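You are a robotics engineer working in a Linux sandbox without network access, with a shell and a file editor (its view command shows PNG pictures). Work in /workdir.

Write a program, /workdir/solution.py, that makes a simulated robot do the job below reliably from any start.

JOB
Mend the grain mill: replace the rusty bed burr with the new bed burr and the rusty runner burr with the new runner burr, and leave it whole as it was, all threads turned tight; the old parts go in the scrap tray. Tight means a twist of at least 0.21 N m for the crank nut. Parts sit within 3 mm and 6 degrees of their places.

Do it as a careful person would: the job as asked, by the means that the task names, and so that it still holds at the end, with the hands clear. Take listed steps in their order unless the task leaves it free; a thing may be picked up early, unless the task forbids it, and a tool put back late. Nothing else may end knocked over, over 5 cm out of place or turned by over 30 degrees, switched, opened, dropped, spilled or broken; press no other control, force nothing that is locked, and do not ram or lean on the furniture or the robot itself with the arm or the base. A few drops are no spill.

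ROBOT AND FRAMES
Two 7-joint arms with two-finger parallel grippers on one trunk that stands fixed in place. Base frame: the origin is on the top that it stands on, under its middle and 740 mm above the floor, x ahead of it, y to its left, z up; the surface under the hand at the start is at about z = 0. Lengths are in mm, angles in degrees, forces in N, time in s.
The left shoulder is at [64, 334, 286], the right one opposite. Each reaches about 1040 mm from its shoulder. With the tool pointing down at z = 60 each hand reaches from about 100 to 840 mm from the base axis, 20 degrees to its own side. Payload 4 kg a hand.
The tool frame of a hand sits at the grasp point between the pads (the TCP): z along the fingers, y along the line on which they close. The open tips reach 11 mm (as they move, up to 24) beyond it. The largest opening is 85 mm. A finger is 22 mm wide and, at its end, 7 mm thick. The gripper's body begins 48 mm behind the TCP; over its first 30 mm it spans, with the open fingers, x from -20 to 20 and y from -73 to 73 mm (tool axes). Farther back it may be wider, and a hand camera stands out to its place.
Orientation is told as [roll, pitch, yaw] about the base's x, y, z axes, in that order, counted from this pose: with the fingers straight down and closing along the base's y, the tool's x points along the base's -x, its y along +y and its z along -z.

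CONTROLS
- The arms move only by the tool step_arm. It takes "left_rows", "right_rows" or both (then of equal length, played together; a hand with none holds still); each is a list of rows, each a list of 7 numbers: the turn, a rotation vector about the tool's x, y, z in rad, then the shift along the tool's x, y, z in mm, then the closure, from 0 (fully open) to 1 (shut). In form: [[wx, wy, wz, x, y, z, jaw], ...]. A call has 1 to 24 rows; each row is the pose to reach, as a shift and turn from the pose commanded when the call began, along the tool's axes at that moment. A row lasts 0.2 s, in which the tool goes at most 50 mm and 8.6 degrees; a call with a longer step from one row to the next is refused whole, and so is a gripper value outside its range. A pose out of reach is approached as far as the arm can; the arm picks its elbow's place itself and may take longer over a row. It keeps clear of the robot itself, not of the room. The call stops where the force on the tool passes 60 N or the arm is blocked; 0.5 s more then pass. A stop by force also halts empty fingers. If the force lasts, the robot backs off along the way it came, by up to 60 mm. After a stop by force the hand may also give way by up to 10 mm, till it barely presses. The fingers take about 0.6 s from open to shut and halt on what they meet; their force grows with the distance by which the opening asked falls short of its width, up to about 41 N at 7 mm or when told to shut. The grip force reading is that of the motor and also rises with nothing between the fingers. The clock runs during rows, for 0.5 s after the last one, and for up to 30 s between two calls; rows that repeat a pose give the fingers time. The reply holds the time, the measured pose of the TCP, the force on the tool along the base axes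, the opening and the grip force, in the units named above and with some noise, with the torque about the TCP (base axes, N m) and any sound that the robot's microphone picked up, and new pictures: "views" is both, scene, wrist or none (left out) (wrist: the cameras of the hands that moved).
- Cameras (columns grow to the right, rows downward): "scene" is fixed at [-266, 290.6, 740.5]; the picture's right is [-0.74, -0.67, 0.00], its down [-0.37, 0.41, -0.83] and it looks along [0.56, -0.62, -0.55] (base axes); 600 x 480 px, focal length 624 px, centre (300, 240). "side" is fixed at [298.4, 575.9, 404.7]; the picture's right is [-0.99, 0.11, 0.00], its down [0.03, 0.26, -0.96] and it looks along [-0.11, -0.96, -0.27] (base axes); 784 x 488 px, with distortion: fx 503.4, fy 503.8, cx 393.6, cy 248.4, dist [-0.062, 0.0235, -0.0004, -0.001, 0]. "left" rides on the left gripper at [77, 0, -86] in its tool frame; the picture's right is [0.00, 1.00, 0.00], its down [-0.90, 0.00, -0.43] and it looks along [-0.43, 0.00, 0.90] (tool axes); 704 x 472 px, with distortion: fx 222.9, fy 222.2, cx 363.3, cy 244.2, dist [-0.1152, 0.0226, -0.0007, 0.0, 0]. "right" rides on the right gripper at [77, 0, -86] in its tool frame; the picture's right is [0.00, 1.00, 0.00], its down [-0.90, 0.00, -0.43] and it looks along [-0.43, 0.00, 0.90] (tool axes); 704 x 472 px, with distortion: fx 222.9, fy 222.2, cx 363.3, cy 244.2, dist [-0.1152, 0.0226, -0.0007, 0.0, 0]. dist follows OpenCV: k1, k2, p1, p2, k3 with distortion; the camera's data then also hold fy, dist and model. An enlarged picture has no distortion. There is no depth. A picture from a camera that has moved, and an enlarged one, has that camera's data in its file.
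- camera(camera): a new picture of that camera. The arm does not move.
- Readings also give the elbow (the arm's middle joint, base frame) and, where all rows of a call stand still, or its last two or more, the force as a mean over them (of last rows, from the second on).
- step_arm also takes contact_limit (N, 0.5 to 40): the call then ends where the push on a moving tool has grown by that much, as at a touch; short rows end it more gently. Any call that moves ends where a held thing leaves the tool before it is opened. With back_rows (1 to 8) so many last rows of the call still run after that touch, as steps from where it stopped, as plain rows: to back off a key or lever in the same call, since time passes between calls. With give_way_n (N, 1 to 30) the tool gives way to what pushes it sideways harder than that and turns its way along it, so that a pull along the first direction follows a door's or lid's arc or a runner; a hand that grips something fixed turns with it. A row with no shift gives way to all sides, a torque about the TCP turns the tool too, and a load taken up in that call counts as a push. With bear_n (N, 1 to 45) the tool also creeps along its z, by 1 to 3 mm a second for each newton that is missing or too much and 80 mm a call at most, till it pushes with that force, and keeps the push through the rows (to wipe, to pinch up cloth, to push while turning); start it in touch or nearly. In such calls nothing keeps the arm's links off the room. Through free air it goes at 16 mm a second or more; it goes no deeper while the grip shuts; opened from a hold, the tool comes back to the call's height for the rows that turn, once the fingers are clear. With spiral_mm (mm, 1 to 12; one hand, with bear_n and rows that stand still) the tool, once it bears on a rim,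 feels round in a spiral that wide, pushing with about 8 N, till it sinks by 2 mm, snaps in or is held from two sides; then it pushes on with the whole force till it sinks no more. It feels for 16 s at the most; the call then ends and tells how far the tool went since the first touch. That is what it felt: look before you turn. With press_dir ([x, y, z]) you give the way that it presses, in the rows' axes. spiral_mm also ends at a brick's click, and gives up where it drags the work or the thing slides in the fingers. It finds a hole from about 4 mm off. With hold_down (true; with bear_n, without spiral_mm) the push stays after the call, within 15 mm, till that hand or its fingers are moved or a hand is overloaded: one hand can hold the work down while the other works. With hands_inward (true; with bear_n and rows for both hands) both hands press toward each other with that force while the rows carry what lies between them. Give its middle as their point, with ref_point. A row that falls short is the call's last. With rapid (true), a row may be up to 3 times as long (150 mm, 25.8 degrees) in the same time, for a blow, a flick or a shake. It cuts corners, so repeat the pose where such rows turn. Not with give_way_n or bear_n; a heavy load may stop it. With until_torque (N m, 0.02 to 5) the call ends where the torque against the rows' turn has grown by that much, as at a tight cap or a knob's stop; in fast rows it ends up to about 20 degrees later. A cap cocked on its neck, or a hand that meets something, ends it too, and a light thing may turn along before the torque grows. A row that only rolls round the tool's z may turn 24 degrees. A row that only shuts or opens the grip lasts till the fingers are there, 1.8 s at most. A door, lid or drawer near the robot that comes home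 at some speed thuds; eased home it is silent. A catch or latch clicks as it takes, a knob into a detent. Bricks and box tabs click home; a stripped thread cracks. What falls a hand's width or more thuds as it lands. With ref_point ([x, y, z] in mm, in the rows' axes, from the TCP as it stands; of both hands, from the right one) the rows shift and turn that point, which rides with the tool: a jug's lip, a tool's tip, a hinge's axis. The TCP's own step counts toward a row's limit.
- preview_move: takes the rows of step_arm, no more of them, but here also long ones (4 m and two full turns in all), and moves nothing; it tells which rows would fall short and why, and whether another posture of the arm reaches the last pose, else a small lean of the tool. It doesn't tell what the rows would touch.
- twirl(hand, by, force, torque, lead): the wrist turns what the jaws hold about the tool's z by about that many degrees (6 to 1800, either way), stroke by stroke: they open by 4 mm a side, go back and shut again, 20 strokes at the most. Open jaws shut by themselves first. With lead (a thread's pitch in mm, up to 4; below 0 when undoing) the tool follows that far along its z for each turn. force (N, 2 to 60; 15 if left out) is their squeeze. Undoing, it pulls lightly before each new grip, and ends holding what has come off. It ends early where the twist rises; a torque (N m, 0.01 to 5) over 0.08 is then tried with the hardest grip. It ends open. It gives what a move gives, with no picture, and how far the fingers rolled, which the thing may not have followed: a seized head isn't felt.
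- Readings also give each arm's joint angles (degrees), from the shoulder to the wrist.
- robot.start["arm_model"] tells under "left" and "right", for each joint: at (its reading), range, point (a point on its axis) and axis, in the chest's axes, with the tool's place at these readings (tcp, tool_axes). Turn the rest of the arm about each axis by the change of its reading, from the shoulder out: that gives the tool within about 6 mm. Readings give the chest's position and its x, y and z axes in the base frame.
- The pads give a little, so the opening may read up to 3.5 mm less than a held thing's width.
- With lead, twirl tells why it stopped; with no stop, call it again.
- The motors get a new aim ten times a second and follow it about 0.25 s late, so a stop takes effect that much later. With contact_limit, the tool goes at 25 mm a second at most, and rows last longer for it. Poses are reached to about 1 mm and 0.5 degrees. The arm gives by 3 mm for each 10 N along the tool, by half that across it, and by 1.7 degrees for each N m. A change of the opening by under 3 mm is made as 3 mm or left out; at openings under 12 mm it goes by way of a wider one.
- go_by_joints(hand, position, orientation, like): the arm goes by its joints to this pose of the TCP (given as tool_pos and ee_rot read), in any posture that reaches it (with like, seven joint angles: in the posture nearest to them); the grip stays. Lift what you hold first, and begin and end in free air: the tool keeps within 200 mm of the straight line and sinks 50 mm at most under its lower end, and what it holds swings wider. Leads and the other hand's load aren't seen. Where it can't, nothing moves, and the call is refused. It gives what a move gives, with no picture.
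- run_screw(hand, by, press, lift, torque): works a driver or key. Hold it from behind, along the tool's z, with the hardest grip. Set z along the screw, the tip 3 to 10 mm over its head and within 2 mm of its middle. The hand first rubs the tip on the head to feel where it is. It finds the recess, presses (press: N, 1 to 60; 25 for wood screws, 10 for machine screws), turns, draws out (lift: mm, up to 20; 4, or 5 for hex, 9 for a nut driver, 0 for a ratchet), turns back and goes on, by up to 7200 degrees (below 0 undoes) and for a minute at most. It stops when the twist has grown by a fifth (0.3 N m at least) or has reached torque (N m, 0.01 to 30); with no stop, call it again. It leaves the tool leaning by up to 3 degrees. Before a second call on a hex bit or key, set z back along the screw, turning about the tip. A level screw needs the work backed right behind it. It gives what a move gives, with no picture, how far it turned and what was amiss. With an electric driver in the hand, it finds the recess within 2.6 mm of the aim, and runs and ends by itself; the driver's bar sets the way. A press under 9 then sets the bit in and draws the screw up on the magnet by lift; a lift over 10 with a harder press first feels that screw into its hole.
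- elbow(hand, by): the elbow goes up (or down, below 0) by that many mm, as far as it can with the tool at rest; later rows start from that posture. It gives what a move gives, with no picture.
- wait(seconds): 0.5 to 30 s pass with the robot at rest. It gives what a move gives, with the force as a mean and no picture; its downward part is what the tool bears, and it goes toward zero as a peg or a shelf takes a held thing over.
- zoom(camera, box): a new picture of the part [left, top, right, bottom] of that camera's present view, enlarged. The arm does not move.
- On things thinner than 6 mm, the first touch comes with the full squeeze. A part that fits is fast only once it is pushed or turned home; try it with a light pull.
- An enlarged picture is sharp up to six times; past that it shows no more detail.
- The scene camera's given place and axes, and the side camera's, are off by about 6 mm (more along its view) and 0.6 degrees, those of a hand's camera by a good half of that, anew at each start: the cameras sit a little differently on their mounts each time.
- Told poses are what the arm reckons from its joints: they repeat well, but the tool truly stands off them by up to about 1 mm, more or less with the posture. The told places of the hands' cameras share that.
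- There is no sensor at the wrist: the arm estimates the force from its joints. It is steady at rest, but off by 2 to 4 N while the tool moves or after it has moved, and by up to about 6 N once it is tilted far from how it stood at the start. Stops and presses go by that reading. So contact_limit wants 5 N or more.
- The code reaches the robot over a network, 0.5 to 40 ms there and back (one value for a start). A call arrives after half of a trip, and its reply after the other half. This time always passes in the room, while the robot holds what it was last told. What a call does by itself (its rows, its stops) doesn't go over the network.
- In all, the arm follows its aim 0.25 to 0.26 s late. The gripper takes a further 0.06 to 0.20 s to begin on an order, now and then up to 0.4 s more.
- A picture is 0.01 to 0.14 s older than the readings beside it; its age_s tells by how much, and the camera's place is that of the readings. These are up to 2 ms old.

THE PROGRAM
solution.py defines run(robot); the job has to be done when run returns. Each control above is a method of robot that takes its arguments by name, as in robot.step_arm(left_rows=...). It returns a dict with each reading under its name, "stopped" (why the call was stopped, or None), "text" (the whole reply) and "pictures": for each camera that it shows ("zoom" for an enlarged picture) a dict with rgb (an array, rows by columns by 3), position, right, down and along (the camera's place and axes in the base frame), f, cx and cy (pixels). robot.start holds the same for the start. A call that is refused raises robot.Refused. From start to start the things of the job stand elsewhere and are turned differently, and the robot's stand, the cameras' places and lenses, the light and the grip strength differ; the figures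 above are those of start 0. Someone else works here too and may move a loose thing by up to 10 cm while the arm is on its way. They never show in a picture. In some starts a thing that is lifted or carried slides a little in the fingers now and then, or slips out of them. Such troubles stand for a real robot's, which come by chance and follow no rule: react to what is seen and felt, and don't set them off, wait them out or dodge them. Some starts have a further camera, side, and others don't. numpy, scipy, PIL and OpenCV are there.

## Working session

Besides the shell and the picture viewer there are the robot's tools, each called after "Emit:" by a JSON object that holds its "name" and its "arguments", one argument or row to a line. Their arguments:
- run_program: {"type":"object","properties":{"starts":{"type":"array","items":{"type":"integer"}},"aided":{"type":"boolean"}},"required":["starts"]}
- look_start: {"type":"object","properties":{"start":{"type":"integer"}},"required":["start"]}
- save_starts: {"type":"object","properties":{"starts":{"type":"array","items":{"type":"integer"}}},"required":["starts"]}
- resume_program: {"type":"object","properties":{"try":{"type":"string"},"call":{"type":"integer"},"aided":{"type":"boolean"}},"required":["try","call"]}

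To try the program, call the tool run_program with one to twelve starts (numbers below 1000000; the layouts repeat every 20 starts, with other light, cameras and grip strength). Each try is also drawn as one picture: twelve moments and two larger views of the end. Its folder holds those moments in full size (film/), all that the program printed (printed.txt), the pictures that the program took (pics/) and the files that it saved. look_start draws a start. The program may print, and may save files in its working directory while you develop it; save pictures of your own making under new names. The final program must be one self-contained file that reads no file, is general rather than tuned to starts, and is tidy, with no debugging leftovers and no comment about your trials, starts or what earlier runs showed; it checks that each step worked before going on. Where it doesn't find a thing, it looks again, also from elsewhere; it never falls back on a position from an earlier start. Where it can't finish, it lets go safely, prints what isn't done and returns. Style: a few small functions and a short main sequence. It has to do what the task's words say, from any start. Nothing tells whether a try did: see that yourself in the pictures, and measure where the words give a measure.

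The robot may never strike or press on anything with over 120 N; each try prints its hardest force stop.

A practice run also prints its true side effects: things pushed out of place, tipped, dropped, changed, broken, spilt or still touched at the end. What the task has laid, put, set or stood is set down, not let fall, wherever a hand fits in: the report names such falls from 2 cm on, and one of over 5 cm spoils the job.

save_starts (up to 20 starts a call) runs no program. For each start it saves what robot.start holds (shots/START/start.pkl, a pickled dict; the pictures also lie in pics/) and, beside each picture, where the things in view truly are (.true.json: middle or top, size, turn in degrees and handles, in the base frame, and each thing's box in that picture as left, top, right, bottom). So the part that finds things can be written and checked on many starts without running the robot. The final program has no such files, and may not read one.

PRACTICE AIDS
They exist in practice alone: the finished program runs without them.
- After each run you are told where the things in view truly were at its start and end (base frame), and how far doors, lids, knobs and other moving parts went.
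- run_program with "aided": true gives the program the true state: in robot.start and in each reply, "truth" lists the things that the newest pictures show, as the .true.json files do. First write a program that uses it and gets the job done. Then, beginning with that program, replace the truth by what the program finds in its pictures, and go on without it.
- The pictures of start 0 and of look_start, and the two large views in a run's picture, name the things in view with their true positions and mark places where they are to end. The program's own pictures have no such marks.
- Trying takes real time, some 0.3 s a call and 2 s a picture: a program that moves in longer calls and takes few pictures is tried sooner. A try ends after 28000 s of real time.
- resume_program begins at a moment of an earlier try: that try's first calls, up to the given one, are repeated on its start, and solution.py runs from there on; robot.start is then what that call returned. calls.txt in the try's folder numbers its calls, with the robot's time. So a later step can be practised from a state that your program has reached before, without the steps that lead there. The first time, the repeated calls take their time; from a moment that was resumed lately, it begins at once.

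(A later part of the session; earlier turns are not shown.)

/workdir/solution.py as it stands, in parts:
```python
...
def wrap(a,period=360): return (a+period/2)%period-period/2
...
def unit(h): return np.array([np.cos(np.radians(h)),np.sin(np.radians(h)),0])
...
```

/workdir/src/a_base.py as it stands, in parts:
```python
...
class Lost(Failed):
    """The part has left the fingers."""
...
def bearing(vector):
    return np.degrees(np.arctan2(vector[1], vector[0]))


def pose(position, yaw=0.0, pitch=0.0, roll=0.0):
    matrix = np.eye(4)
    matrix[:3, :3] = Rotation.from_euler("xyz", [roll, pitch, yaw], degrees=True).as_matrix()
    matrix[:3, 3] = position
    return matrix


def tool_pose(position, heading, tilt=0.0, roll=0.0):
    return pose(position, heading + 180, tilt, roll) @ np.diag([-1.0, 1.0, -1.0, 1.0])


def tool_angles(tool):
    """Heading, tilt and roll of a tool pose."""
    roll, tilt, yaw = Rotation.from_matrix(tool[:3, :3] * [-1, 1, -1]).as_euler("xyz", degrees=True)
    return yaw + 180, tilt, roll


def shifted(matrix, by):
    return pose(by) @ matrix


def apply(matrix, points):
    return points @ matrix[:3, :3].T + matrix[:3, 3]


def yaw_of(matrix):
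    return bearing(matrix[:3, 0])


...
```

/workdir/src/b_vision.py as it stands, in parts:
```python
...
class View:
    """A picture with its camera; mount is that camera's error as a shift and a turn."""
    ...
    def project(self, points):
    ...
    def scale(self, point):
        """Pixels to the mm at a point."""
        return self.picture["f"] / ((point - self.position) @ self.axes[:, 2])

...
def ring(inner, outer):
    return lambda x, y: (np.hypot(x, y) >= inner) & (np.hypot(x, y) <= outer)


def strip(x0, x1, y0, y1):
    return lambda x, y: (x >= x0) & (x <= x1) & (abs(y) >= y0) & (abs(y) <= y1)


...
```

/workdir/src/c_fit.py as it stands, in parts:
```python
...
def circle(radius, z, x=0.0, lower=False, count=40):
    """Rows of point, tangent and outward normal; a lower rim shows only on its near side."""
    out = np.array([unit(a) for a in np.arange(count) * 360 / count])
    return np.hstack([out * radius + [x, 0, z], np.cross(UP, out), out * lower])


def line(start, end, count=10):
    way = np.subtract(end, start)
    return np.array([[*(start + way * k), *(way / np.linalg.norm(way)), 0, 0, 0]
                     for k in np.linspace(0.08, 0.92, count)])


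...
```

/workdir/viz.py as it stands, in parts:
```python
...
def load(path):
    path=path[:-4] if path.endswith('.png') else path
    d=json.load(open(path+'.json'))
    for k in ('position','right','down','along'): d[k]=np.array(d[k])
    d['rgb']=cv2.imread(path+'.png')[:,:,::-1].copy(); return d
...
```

View /workdir/tmp/m.png

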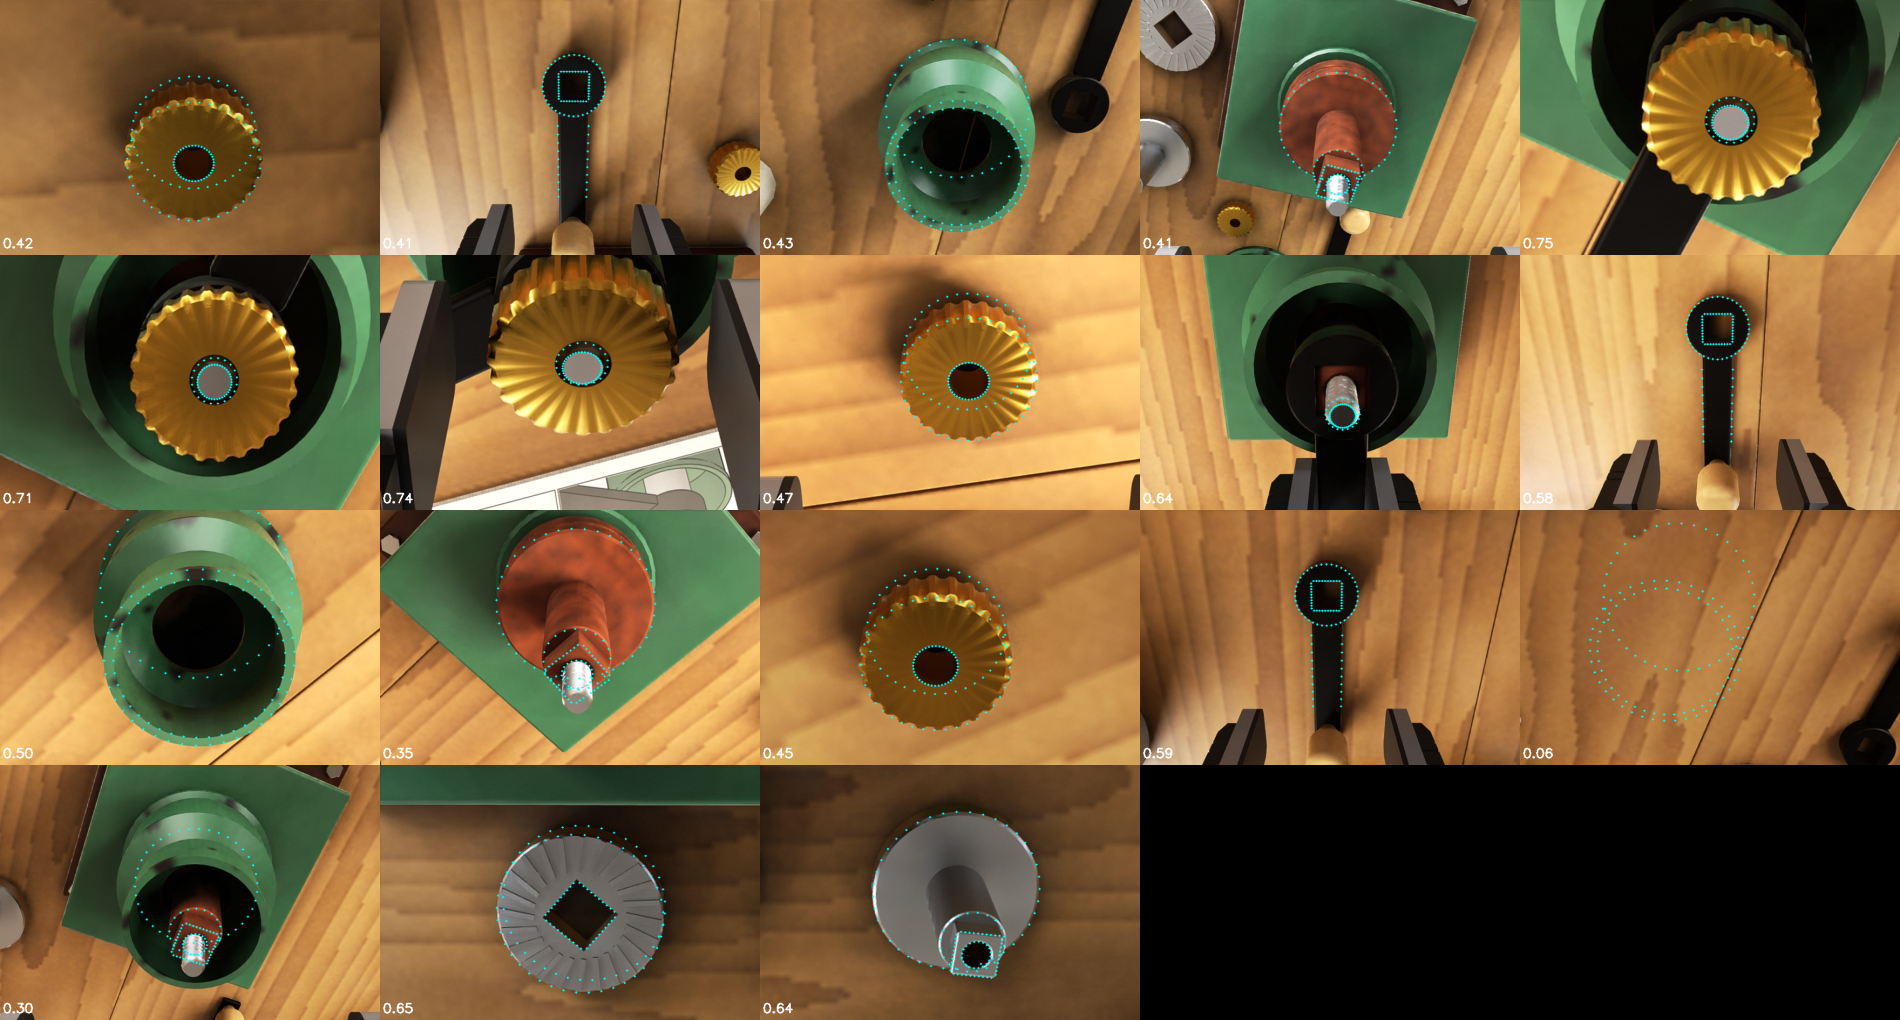

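```bash
cd /workdir
cat > build.py <<'E'
import sys,glob,re
dev=len(sys.argv)>1
out=''
for f in sorted(glob.glob('src/[a-y]_*.py')):
    if f.endswith('_dev.py') and not dev: continue
    out+=open(f).read().rstrip('\n')+'\n\n\n'
if not dev: out=''.join(l for l in out.splitlines(True) if not l.rstrip().endswith('# DEV'))
out=out.rstrip('\n')+'\n'
if len(sys.argv)>2: out+='\n'+open(sys.argv[2]).read()
open('solution.py','w').write(out)
compile(out,'solution.py','exec'); print(len(out.splitlines()),'lines')
E
cat > src/d_parts.py <<'E'
# ---------------------------------------------------------------- the things

@dataclass(eq=False)
class Part:
    name: str
    seat_z: float       # height of its underside in the mill
    width: float        # between the fingers
    grip_z: float       # height of the fingertips over its underside
    tilts: tuple        # of the hand that takes it; a tilt lets the spindle pass the palm
    period: float       # the turn after which it looks the same, 0 if it is round
    solids: list        # upright prisms: x, half length, radius, height
    outline: np.ndarray
    marks: list
    pose: np.ndarray = None
    yaw: float = 0.0    # of its seat

    @property
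    def height(self):
        return max(solid[3] for solid in self.solids)

    @property
    def radius(self):
        return self.solids[0][2]


def disc_marks(colour):
    return [(colour, 12, ring(15, 27), 1), (colour, 4, ring(34, 44), -1)]


def bed_burr(name, colour):
    outline = np.vstack([circle(28.8, 12), circle(29, 0, lower=True), box(18.5, 18.5, 12)])
    return Part(name, 92, 58, 1.5, (34,), 90, [(0, 0, 29, 12)], outline, disc_marks(colour))


def runner_burr(name, colour):
    outline = np.vstack([circle(28.6, 12), circle(10, 58, count=20), box(14, 14, 68), circle(4.4, 68, count=20)])
    return Part(name, 104, 20, 27, (34, 17, 0), 90, [(0, 0, 29, 12), (0, 0, 10, 68)], outline, disc_marks(colour))


def mill_hopper():
    outline = np.vstack([circle(28.5, 77), circle(25.7, 77), circle(39, 0, lower=True)])
    marks = [("green", 77, ring(22, 28), 0.5), ("green", 30, ring(26, 35), 0.5), ("green", 0, ring(75, 90), -1)]
    return Part("hopper", PLATE_Z, 57, 58, (0,), 0, [(0, 0, 39, 77)], outline, marks)


def mill_crank():
    outline = np.vstack([circle(15, 12), box(14.5, 14.5, 12), line([18, 8, 7], [70, 6.5, 7]),
                         line([18, -8, 7], [70, -6.5, 7])])
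    marks = [("black", 12, ring(9, 14), 0.5), ("black", 7, strip(18, 62, 0, 5), 0.5),
             ("black", 0, strip(25, 62, 14, 24), -1)]
    return Part("crank", 162, 30, 2, (0,), 360, [(0, 0, 15, 12), (45, 40, 8, 8), (85, 0, 11, 40)], outline, marks)


def crank_nut():
    outline = np.vstack([circle(4.3, 15), circle(14.3, 15)])
    marks = [("brass", 15, ring(6, 13), 1), ("brass", 5, ring(22, 30), -1)]
    return Part("crank nut", 174, 29, 3.5, (0,), 0, [(0, 0, 14.5, 15)], outline, marks)


def frame(length, width, band):
    return lambda x, y: strip(-length - band, length + band, 0, width + band)(x, y) & ~strip(-length, length, 0, width)(x, y)


TIP = np.vstack([circle(3, 0), circle(4, -1, count=20)])
MILL_MARKS = [("green", PLATE_Z, strip(-58, 58, 0, 58), 0.7), ("green", PLATE_Z, frame(68, 68, 20), -0.4),
              ("brass", TIP_Z, ring(5, 12), 0.3)]
TRAY_MARKS = [("steel", 10, strip(-88, 88, 0, 48), 1), ("steel", 15, frame(106, 66, 16), -1)]
LEAFLET_MARKS = [("paper", 8, strip(4, 16, 0, 205), 0.5), ("paper", 45, strip(30, 36, 0, 205), 0.2),
                 ("wood", 0, strip(-22, -6, 0, 205), 0.3), ("paper", 0, strip(-22, -6, 0, 205), -0.3),
                 ("paper", 8, strip(4, 16, 220, 250), -0.3), ("paper", 45, strip(30, 36, 220, 250), -0.2)]

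# Obstacles are upright prisms with rounded corners: x, y, half length, half width, radius, height.
MILL_SOLIDS = [(0, 0, 64, 64, 0, PLATE_Z), (0, 0, 80, 80, 0, 18)]
SPINDLE_SOLIDS = [(0, 0, 0, 0, 33, 104), (0, 0, 0, 0, 4, TIP_Z)]
TRAY_SOLIDS = [(0, 59, 100, 0, 2, 22), (0, -59, 100, 0, 2, 22), (99, 0, 0, 60, 2, 22), (-99, 0, 0, 60, 2, 22)]
LEAFLET_SOLIDS = [(100 + 9 * k, 0, 100 - 9 * k, 212, 0, 25 * k + 18) for k in range(11)]
TRUNK_SOLIDS = [(60, 330, 0, 0, 50, 999), (60, -330, 0, 0, 50, 999), (0, 0, 0, 0, 48, 110), (-20, 0, 90, 35, 0, 130),
                (-60, 0, 65, 0, 22, 200), (-80, 0, 65, 0, 22, 300), (-100, 0, 65, 0, 22, 999)]


def placed(where, solids):
    """Solids in the base frame: x, y, half length, half width, radius, top, yaw."""
    return [(*apply(where, np.array([x, y, 0.0]))[:2], a, b, radius, where[2, 3] + height, yaw_of(where))
            for x, y, a, b, radius, height in solids]


def beside(points, obstacles):
    """Level distance from each point to each obstacle."""
    x, y, a, b, radius, _, yaw = np.array(obstacles, np.float32).T
    dx, dy = points[..., :1] - x, points[..., 1:2] - y
    c, s = np.cos(np.radians(yaw)), np.sin(np.radians(yaw))
    return np.hypot(np.maximum(abs(c * dx + s * dy) - a, 0), np.maximum(abs(c * dy - s * dx) - b, 0)) - radius


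def clearance(tools, balls, obstacles):
    """Least room between the obstacles and balls (x, y, z, radius, half height) that ride with each tool pose."""
    points = (np.einsum("kij,nj->kni", tools[:, :3, :3], balls[:, :3]) + tools[:, None, :3, 3]).astype(np.float32)
    over = points[..., 2:] - balls[:, 4:] - np.array(obstacles)[:, 5]
    return np.maximum(beside(points, obstacles) - balls[:, 3:4], over).min((1, 2))


def finger_reach(width):
    return np.interp(width, [17, 29, 42, 59, 72, 85], [24.7, 24, 22.6, 19.6, 16, 11])


def hand_balls(width):
    tip, half = finger_reach(width), width / 2
    balls = [(77, 0, -100, 28), (0, 0, -62, 20), (0, 0, -100, 42), (0, 0, -135, 42)]
    balls += [(0, 0, z, 48) for z in range(-170, -330, -38)]
    for side in (-1, 1):
        balls += [(x, side * (half + 4), tip - back, 4) for x in (-7, 7) for back in (4, 15, 27)]
        balls += [(0, side * (half + 12), tip - 42, 13), (0, side * (half / 2 + 32), -62, 20), (45, side * 20, -160, 32)]
    return np.array([(*ball, ball[3]) for ball in balls], float)


def grip_pose(part, heading, tilt):
    """The tool pose that takes an upright part."""
    tool, tip = tool_pose([0, 0, 0], heading, tilt), finger_reach(part.width)
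    on_axis, corner = apply(tool, np.array([[-tilt / 5, 0, tip], [-11, 0, tip]]))
    return shifted(tool, part.pose[:3, 3] + [-on_axis[0], -on_axis[1], part.grip_z - corner[2]])

E
cat > src/e_arm.py <<'E'
# ---------------------------------------------------------------- an arm

TIME_LIMIT = 1500.0
TIME_LIMIT = 800.0  # DEV


class Arm:
    def __init__(self, robot, side):
        self.robot, self.side, self.reading = robot, side, robot.start
        self.sign = 1 if side == "left" else -1
        self.shoulder = np.array([*robot.start["arm_model"][side]["point"][0][:2], 0]) + robot.start["chest position"]
        self.mount = np.zeros(6)
        self.opening = 85.0
        self.part, self.hold = None, None   # what it holds, and its pose in the tool frame
        self.parked = False

    def read(self, name):
        return np.array(self.reading[f"{self.side}_{name}"], float)

    @property
    def tool(self):
        roll, tilt, yaw = self.read("ee_rot")
        return tool_pose(self.read("tool_pos"), yaw + 180, tilt, roll)

    def call(self, control, **arguments):
        """Run a control that moves the arm; tells whether it was stopped early."""
        if self.reading["t"] > TIME_LIMIT:
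            raise TimeoutError("out of time")
        self.reading = getattr(self.robot, control)(**arguments)
        LOGCALL(self, control, arguments)  # DEV
        if self.part and self.read("grip_width") < self.part.width - 6:
            part, self.part = self.part, None
            raise Lost(f"the {part.name} slipped out of the fingers")
        return bool(self.reading["stopped"])

    def rows(self, tools):
        steps = np.linalg.inv(self.tool) @ np.array(tools)
        turns = Rotation.from_matrix(steps[:, :3, :3]).as_rotvec()
        return [[*map(float, turn), *map(float, step[:3, 3]), 1 - self.opening / 85] for turn, step in zip(turns, steps)]

    def step(self, rows, **options):
        return self.call("step_arm", **{f"{self.side}_rows": rows}, **options)

    def polar(self, tool):
        heading, tilt, roll = tool_angles(tool)
        offset = tool[:3, 3] - self.shoulder
        return np.array([bearing(offset), np.hypot(*offset[:2]), tool[2, 3], wrap(heading - bearing(offset)), tilt, roll])

    def from_polar(self, azimuth, radius, z, turn=0.0, tilt=0.0, roll=0.0):
        return tool_pose(self.shoulder * [1, 1, 0] + radius * unit(azimuth) + z * UP, azimuth + turn, tilt, roll)

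    def path(self, corners, stride=45.0, swing=7.8):
        """Poses through the corners, on arcs round the shoulder and never twisting the wrist past its back."""
        poses = []
        for start, end in zip(corners, corners[1:]):
            a, b = self.polar(start), self.polar(end)
            d = b - a
            length = np.linalg.norm([np.radians(d[0]) * max(a[1], b[1]), d[1], d[2]])
            count = int(max(length / stride, np.linalg.norm([d[0] + d[3], d[4], d[5]]) / swing)) + 1
            poses += [self.from_polar(*(a + d * k / count)) for k in range(1, count + 1)]
        return poses

    def move(self, *corners, stride=45.0, **options):
        """Go through the corners; tells whether something stopped the hand."""
        corners = [corner for corner in corners for _ in range(2)][:-1]
        poses = self.path([self.tool, *corners], stride)
        for first in range(0, len(poses), 23):
            lead = self.path([self.tool, poses[first]], 48.0, 8.3)[:-1][:20]
            some = lead + poses[first:first + 23]
            for part in (some[:24], some[24:]):
                if part and self.step(self.rows(part), **options):
                    return True
        return False

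    def settle(self, tool, within=0.5):
        """Take out what is left of the way to a pose."""
        for _ in range(2):
            if np.linalg.norm(self.tool[:3, 3] - tool[:3, 3]) > within:
                self.move(tool, stride=10)

    def rise(self, by, stride=20.0):
        return self.move(shifted(self.tool, by * UP), stride=stride)

    def grip(self, opening):
        self.opening = float(np.clip(opening, 0, 85))
        self.step([[0, 0, 0, 0, 0, 0, 1 - self.opening / 85]] * 2)

    def reach(self, tools):
        """Margin of each tool pose to the ends of the arm's reach and of the wrist's easy turn."""
        wrists = tools[:, :3, 3] - 309.5 * tools[:, :3, 2] - self.shoulder
        distance = np.linalg.norm(wrists, axis=1)
        turn = wrap(bearing(tools[:, :3, 0].T) - bearing(wrists.T))
        return np.minimum(np.minimum(distance - 268, 712 - distance), 112 - abs(turn)) / 2

    def can_follow(self, *corners):
        poses = self.path([self.tool, *corners], 250.0, 50.0)
        try:
            return "every row is in reach" in self.robot.preview_move(**{f"{self.side}_rows": self.rows(poses[:24])})["text"]
        except self.robot.Refused:
            return False

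    def unfold(self, azimuth, radius, z):
        """Go high over the table, with the elbow up and the wrist untwisted."""
        self.call("go_by_joints", hand=self.side, position=self.from_polar(azimuth, radius, z)[:3, 3].tolist(),
                  orientation=[0, 0, float(wrap(azimuth + 180))], like=[-self.sign * azimuth, 0, 0, 90, 0, 90, 0])

    def look(self):
        return View(self.robot.camera(camera=self.side)["pictures"][self.side], self.mount)

    def zoom(self, points, margin):
        """An enlarged picture of these points, or None if they are out of view."""
        tool, lens = self.tool, dict(self.robot.start["pictures"][self.side])
        start = np.linalg.inv(tool_pose(self.robot.start[f"{self.side}_tool_pos"], *start_angles(self)))
        lens["position"] = apply(tool @ start, np.array(lens["position"]))
        for key in ("right", "down", "along"):
            lens[key] = (tool @ start)[:3, :3] @ lens[key]
        view = View(lens, self.mount)
        pixels, pad = view.project(points), margin * view.scale(points.mean(0))
        low = np.maximum(pixels.min(0) - pad, 0)
        high = np.minimum(pixels.max(0) + pad, view.rgb.shape[1::-1])
        if pad < 0 or (high - low).min() < 8:
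            return None
        reply = self.robot.zoom(camera=self.side, box=[int(v) for v in (*low, *high)])
        LOGZOOM(self, reply)  # DEV
        return View(reply["pictures"]["zoom"], self.mount)


def start_angles(arm):
    roll, tilt, yaw = arm.robot.start[f"{arm.side}_ee_rot"]
    return yaw + 180, tilt, roll

E
python3 - <<'E'
import pickle
d=pickle.load(open('/workdir/shots/0/start.pkl','rb'))
print({k:(v if k!='rgb' else v.shape) for k,v in d['pictures']['left'].items()})
for s in range(20):
    d=pickle.load(open(f'/workdir/shots/{s}/start.pkl','rb')); print(s,d['left_tool_pos'],d['right_tool_pos'],d['left_ee_rot'],d['chest position'],round(d['pictures']['left']['f']),d['pictures']['left']['rgb'].shape)
E
```

```text
{'position': array([293.9, -58.7, 530.6]), 'right': array([ 6.e-04,  1.e+00, -9.e-04]), 'down': array([ 9.012e-01, -1.000e-04,  4.336e-01]), 'along': array([ 0.4336, -0.0011, -0.9012]), 'f': 222.9, 'cx': 363.3, 'cy': 244.2, 'fy': 222.2, 'dist': array([-0.1152,  0.0226, -0.0007,  0.    ,  0.    ]), 'model': 'radial', 'age_s': 0.037, 'rgb': (472, 704, 3)}
0 [371.7, -59.4, 445.1] [371.4, -505.2, 420.0] [-0.1, -0.1, 0.0] [0.1, 0.0, 285.7] 223 (472, 704, 3)
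1 [370.6, -64.9, 408.8] [316.1, -442.1, 476.0] [0.0, 0.0, 0.0] [-0.1, -0.2, 285.7] 223 (472, 704, 3)
2 [376.1, -3.0, 447.1] [413.9, -571.0, 372.9] [0.0, 0.0, 0.0] [-0.1, -0.2, 285.9] 223 (472, 704, 3)
3 [340.8, 158.8, 443.5] [361.5, -104.3, 400.7] [-0.1, -0.2, -0.1] [0.0, -0.1, 286.0] 223 (472, 704, 3)
4 [456.9, -51.5, 375.0] [312.7, -444.6, 438.3] [-0.1, -0.1, 0.0] [0.0, 0.0, 285.9] 223 (472, 704, 3)
5 [459.2, -20.5, 395.6] [326.8, -434.1, 467.2] [0.0, 0.0, 0.0] [0.2, -0.1, 285.7] 223 (472, 704, 3)
6 [456.7, -53.8, 373.4] [420.0, -465.5, 400.0] [0.0, 0.0, 0.0] [-0.0, 0.0, 286.0] 223 (472, 704, 3)
7 [452.9, -78.3, 388.1] [363.4, -403.8, 442.5] [0.0, 0.0, 0.0] [-0.1, 0.1, 285.9] 223 (472, 704, 3)
8 [375.7, 22.2, 456.4] [335.7, -315.0, 432.3] [0.1, 0.1, 0.1] [0.0, 0.1, 285.8] 223 (472, 704, 3)
9 [459.3, -28.1, 421.1] [441.4, -445.1, 373.3] [0.0, 0.1, 0.1] [-0.2, -0.1, 285.8] 223 (472, 704, 3)
10 [375.2, -27.8, 452.1] [290.5, -356.4, 468.6] [0.0, 0.0, 0.0] [-0.1, -0.1, 285.6] 223 (472, 704, 3)
11 [326.6, 186.7, 442.0] [364.2, -94.7, 414.9] [0.0, 0.0, 0.0] [0.0, -0.0, 285.8] 223 (472, 704, 3)
12 [459.7, -2.2, 388.0] [336.8, -491.3, 404.4] [-0.1, 0.0, 0.2] [-0.0, 0.1, 285.5] 223 (472, 704, 3)
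13 [459.1, -24.2, 427.5] [386.4, -431.8, 417.2] [0.0, 0.0, 0.0] [0.0, 0.0, 285.7] 223 (472, 704, 3)
14 [454.5, 69.6, 431.3] [316.8, -203.4, 444.0] [-0.1, 0.0, 0.0] [-0.0, -0.1, 285.8] 223 (472, 704, 3)
15 [454.7, -67.9, 380.3] [393.8, -487.8, 379.1] [0.0, 0.0, 0.0] [0.1, -0.1, 285.6] 223 (472, 704, 3)
16 [451.9, 301.6, 375.7] [348.0, -142.8, 466.8] [0.0, 0.0, 0.0] [-0.0, 0.0, 285.8] 223 (472, 704, 3)
17 [459.5, -17.3, 382.1] [306.7, -342.4, 464.5] [-0.1, -0.1, 0.1] [0.0, 0.1, 285.7] 223 (472, 704, 3)
18 [456.4, -55.1, 395.4] [351.4, -519.7, 377.3] [0.0, 0.0, 0.0] [0.1, 0.2, 285.9] 223 (472, 704, 3)
19 [358.5, 114.1, 387.7] [407.5, -212.7, 396.4] [0.1, 0.0, 0.0] [-0.1, 0.1, 285.8] 223 (472, 704, 3)
```

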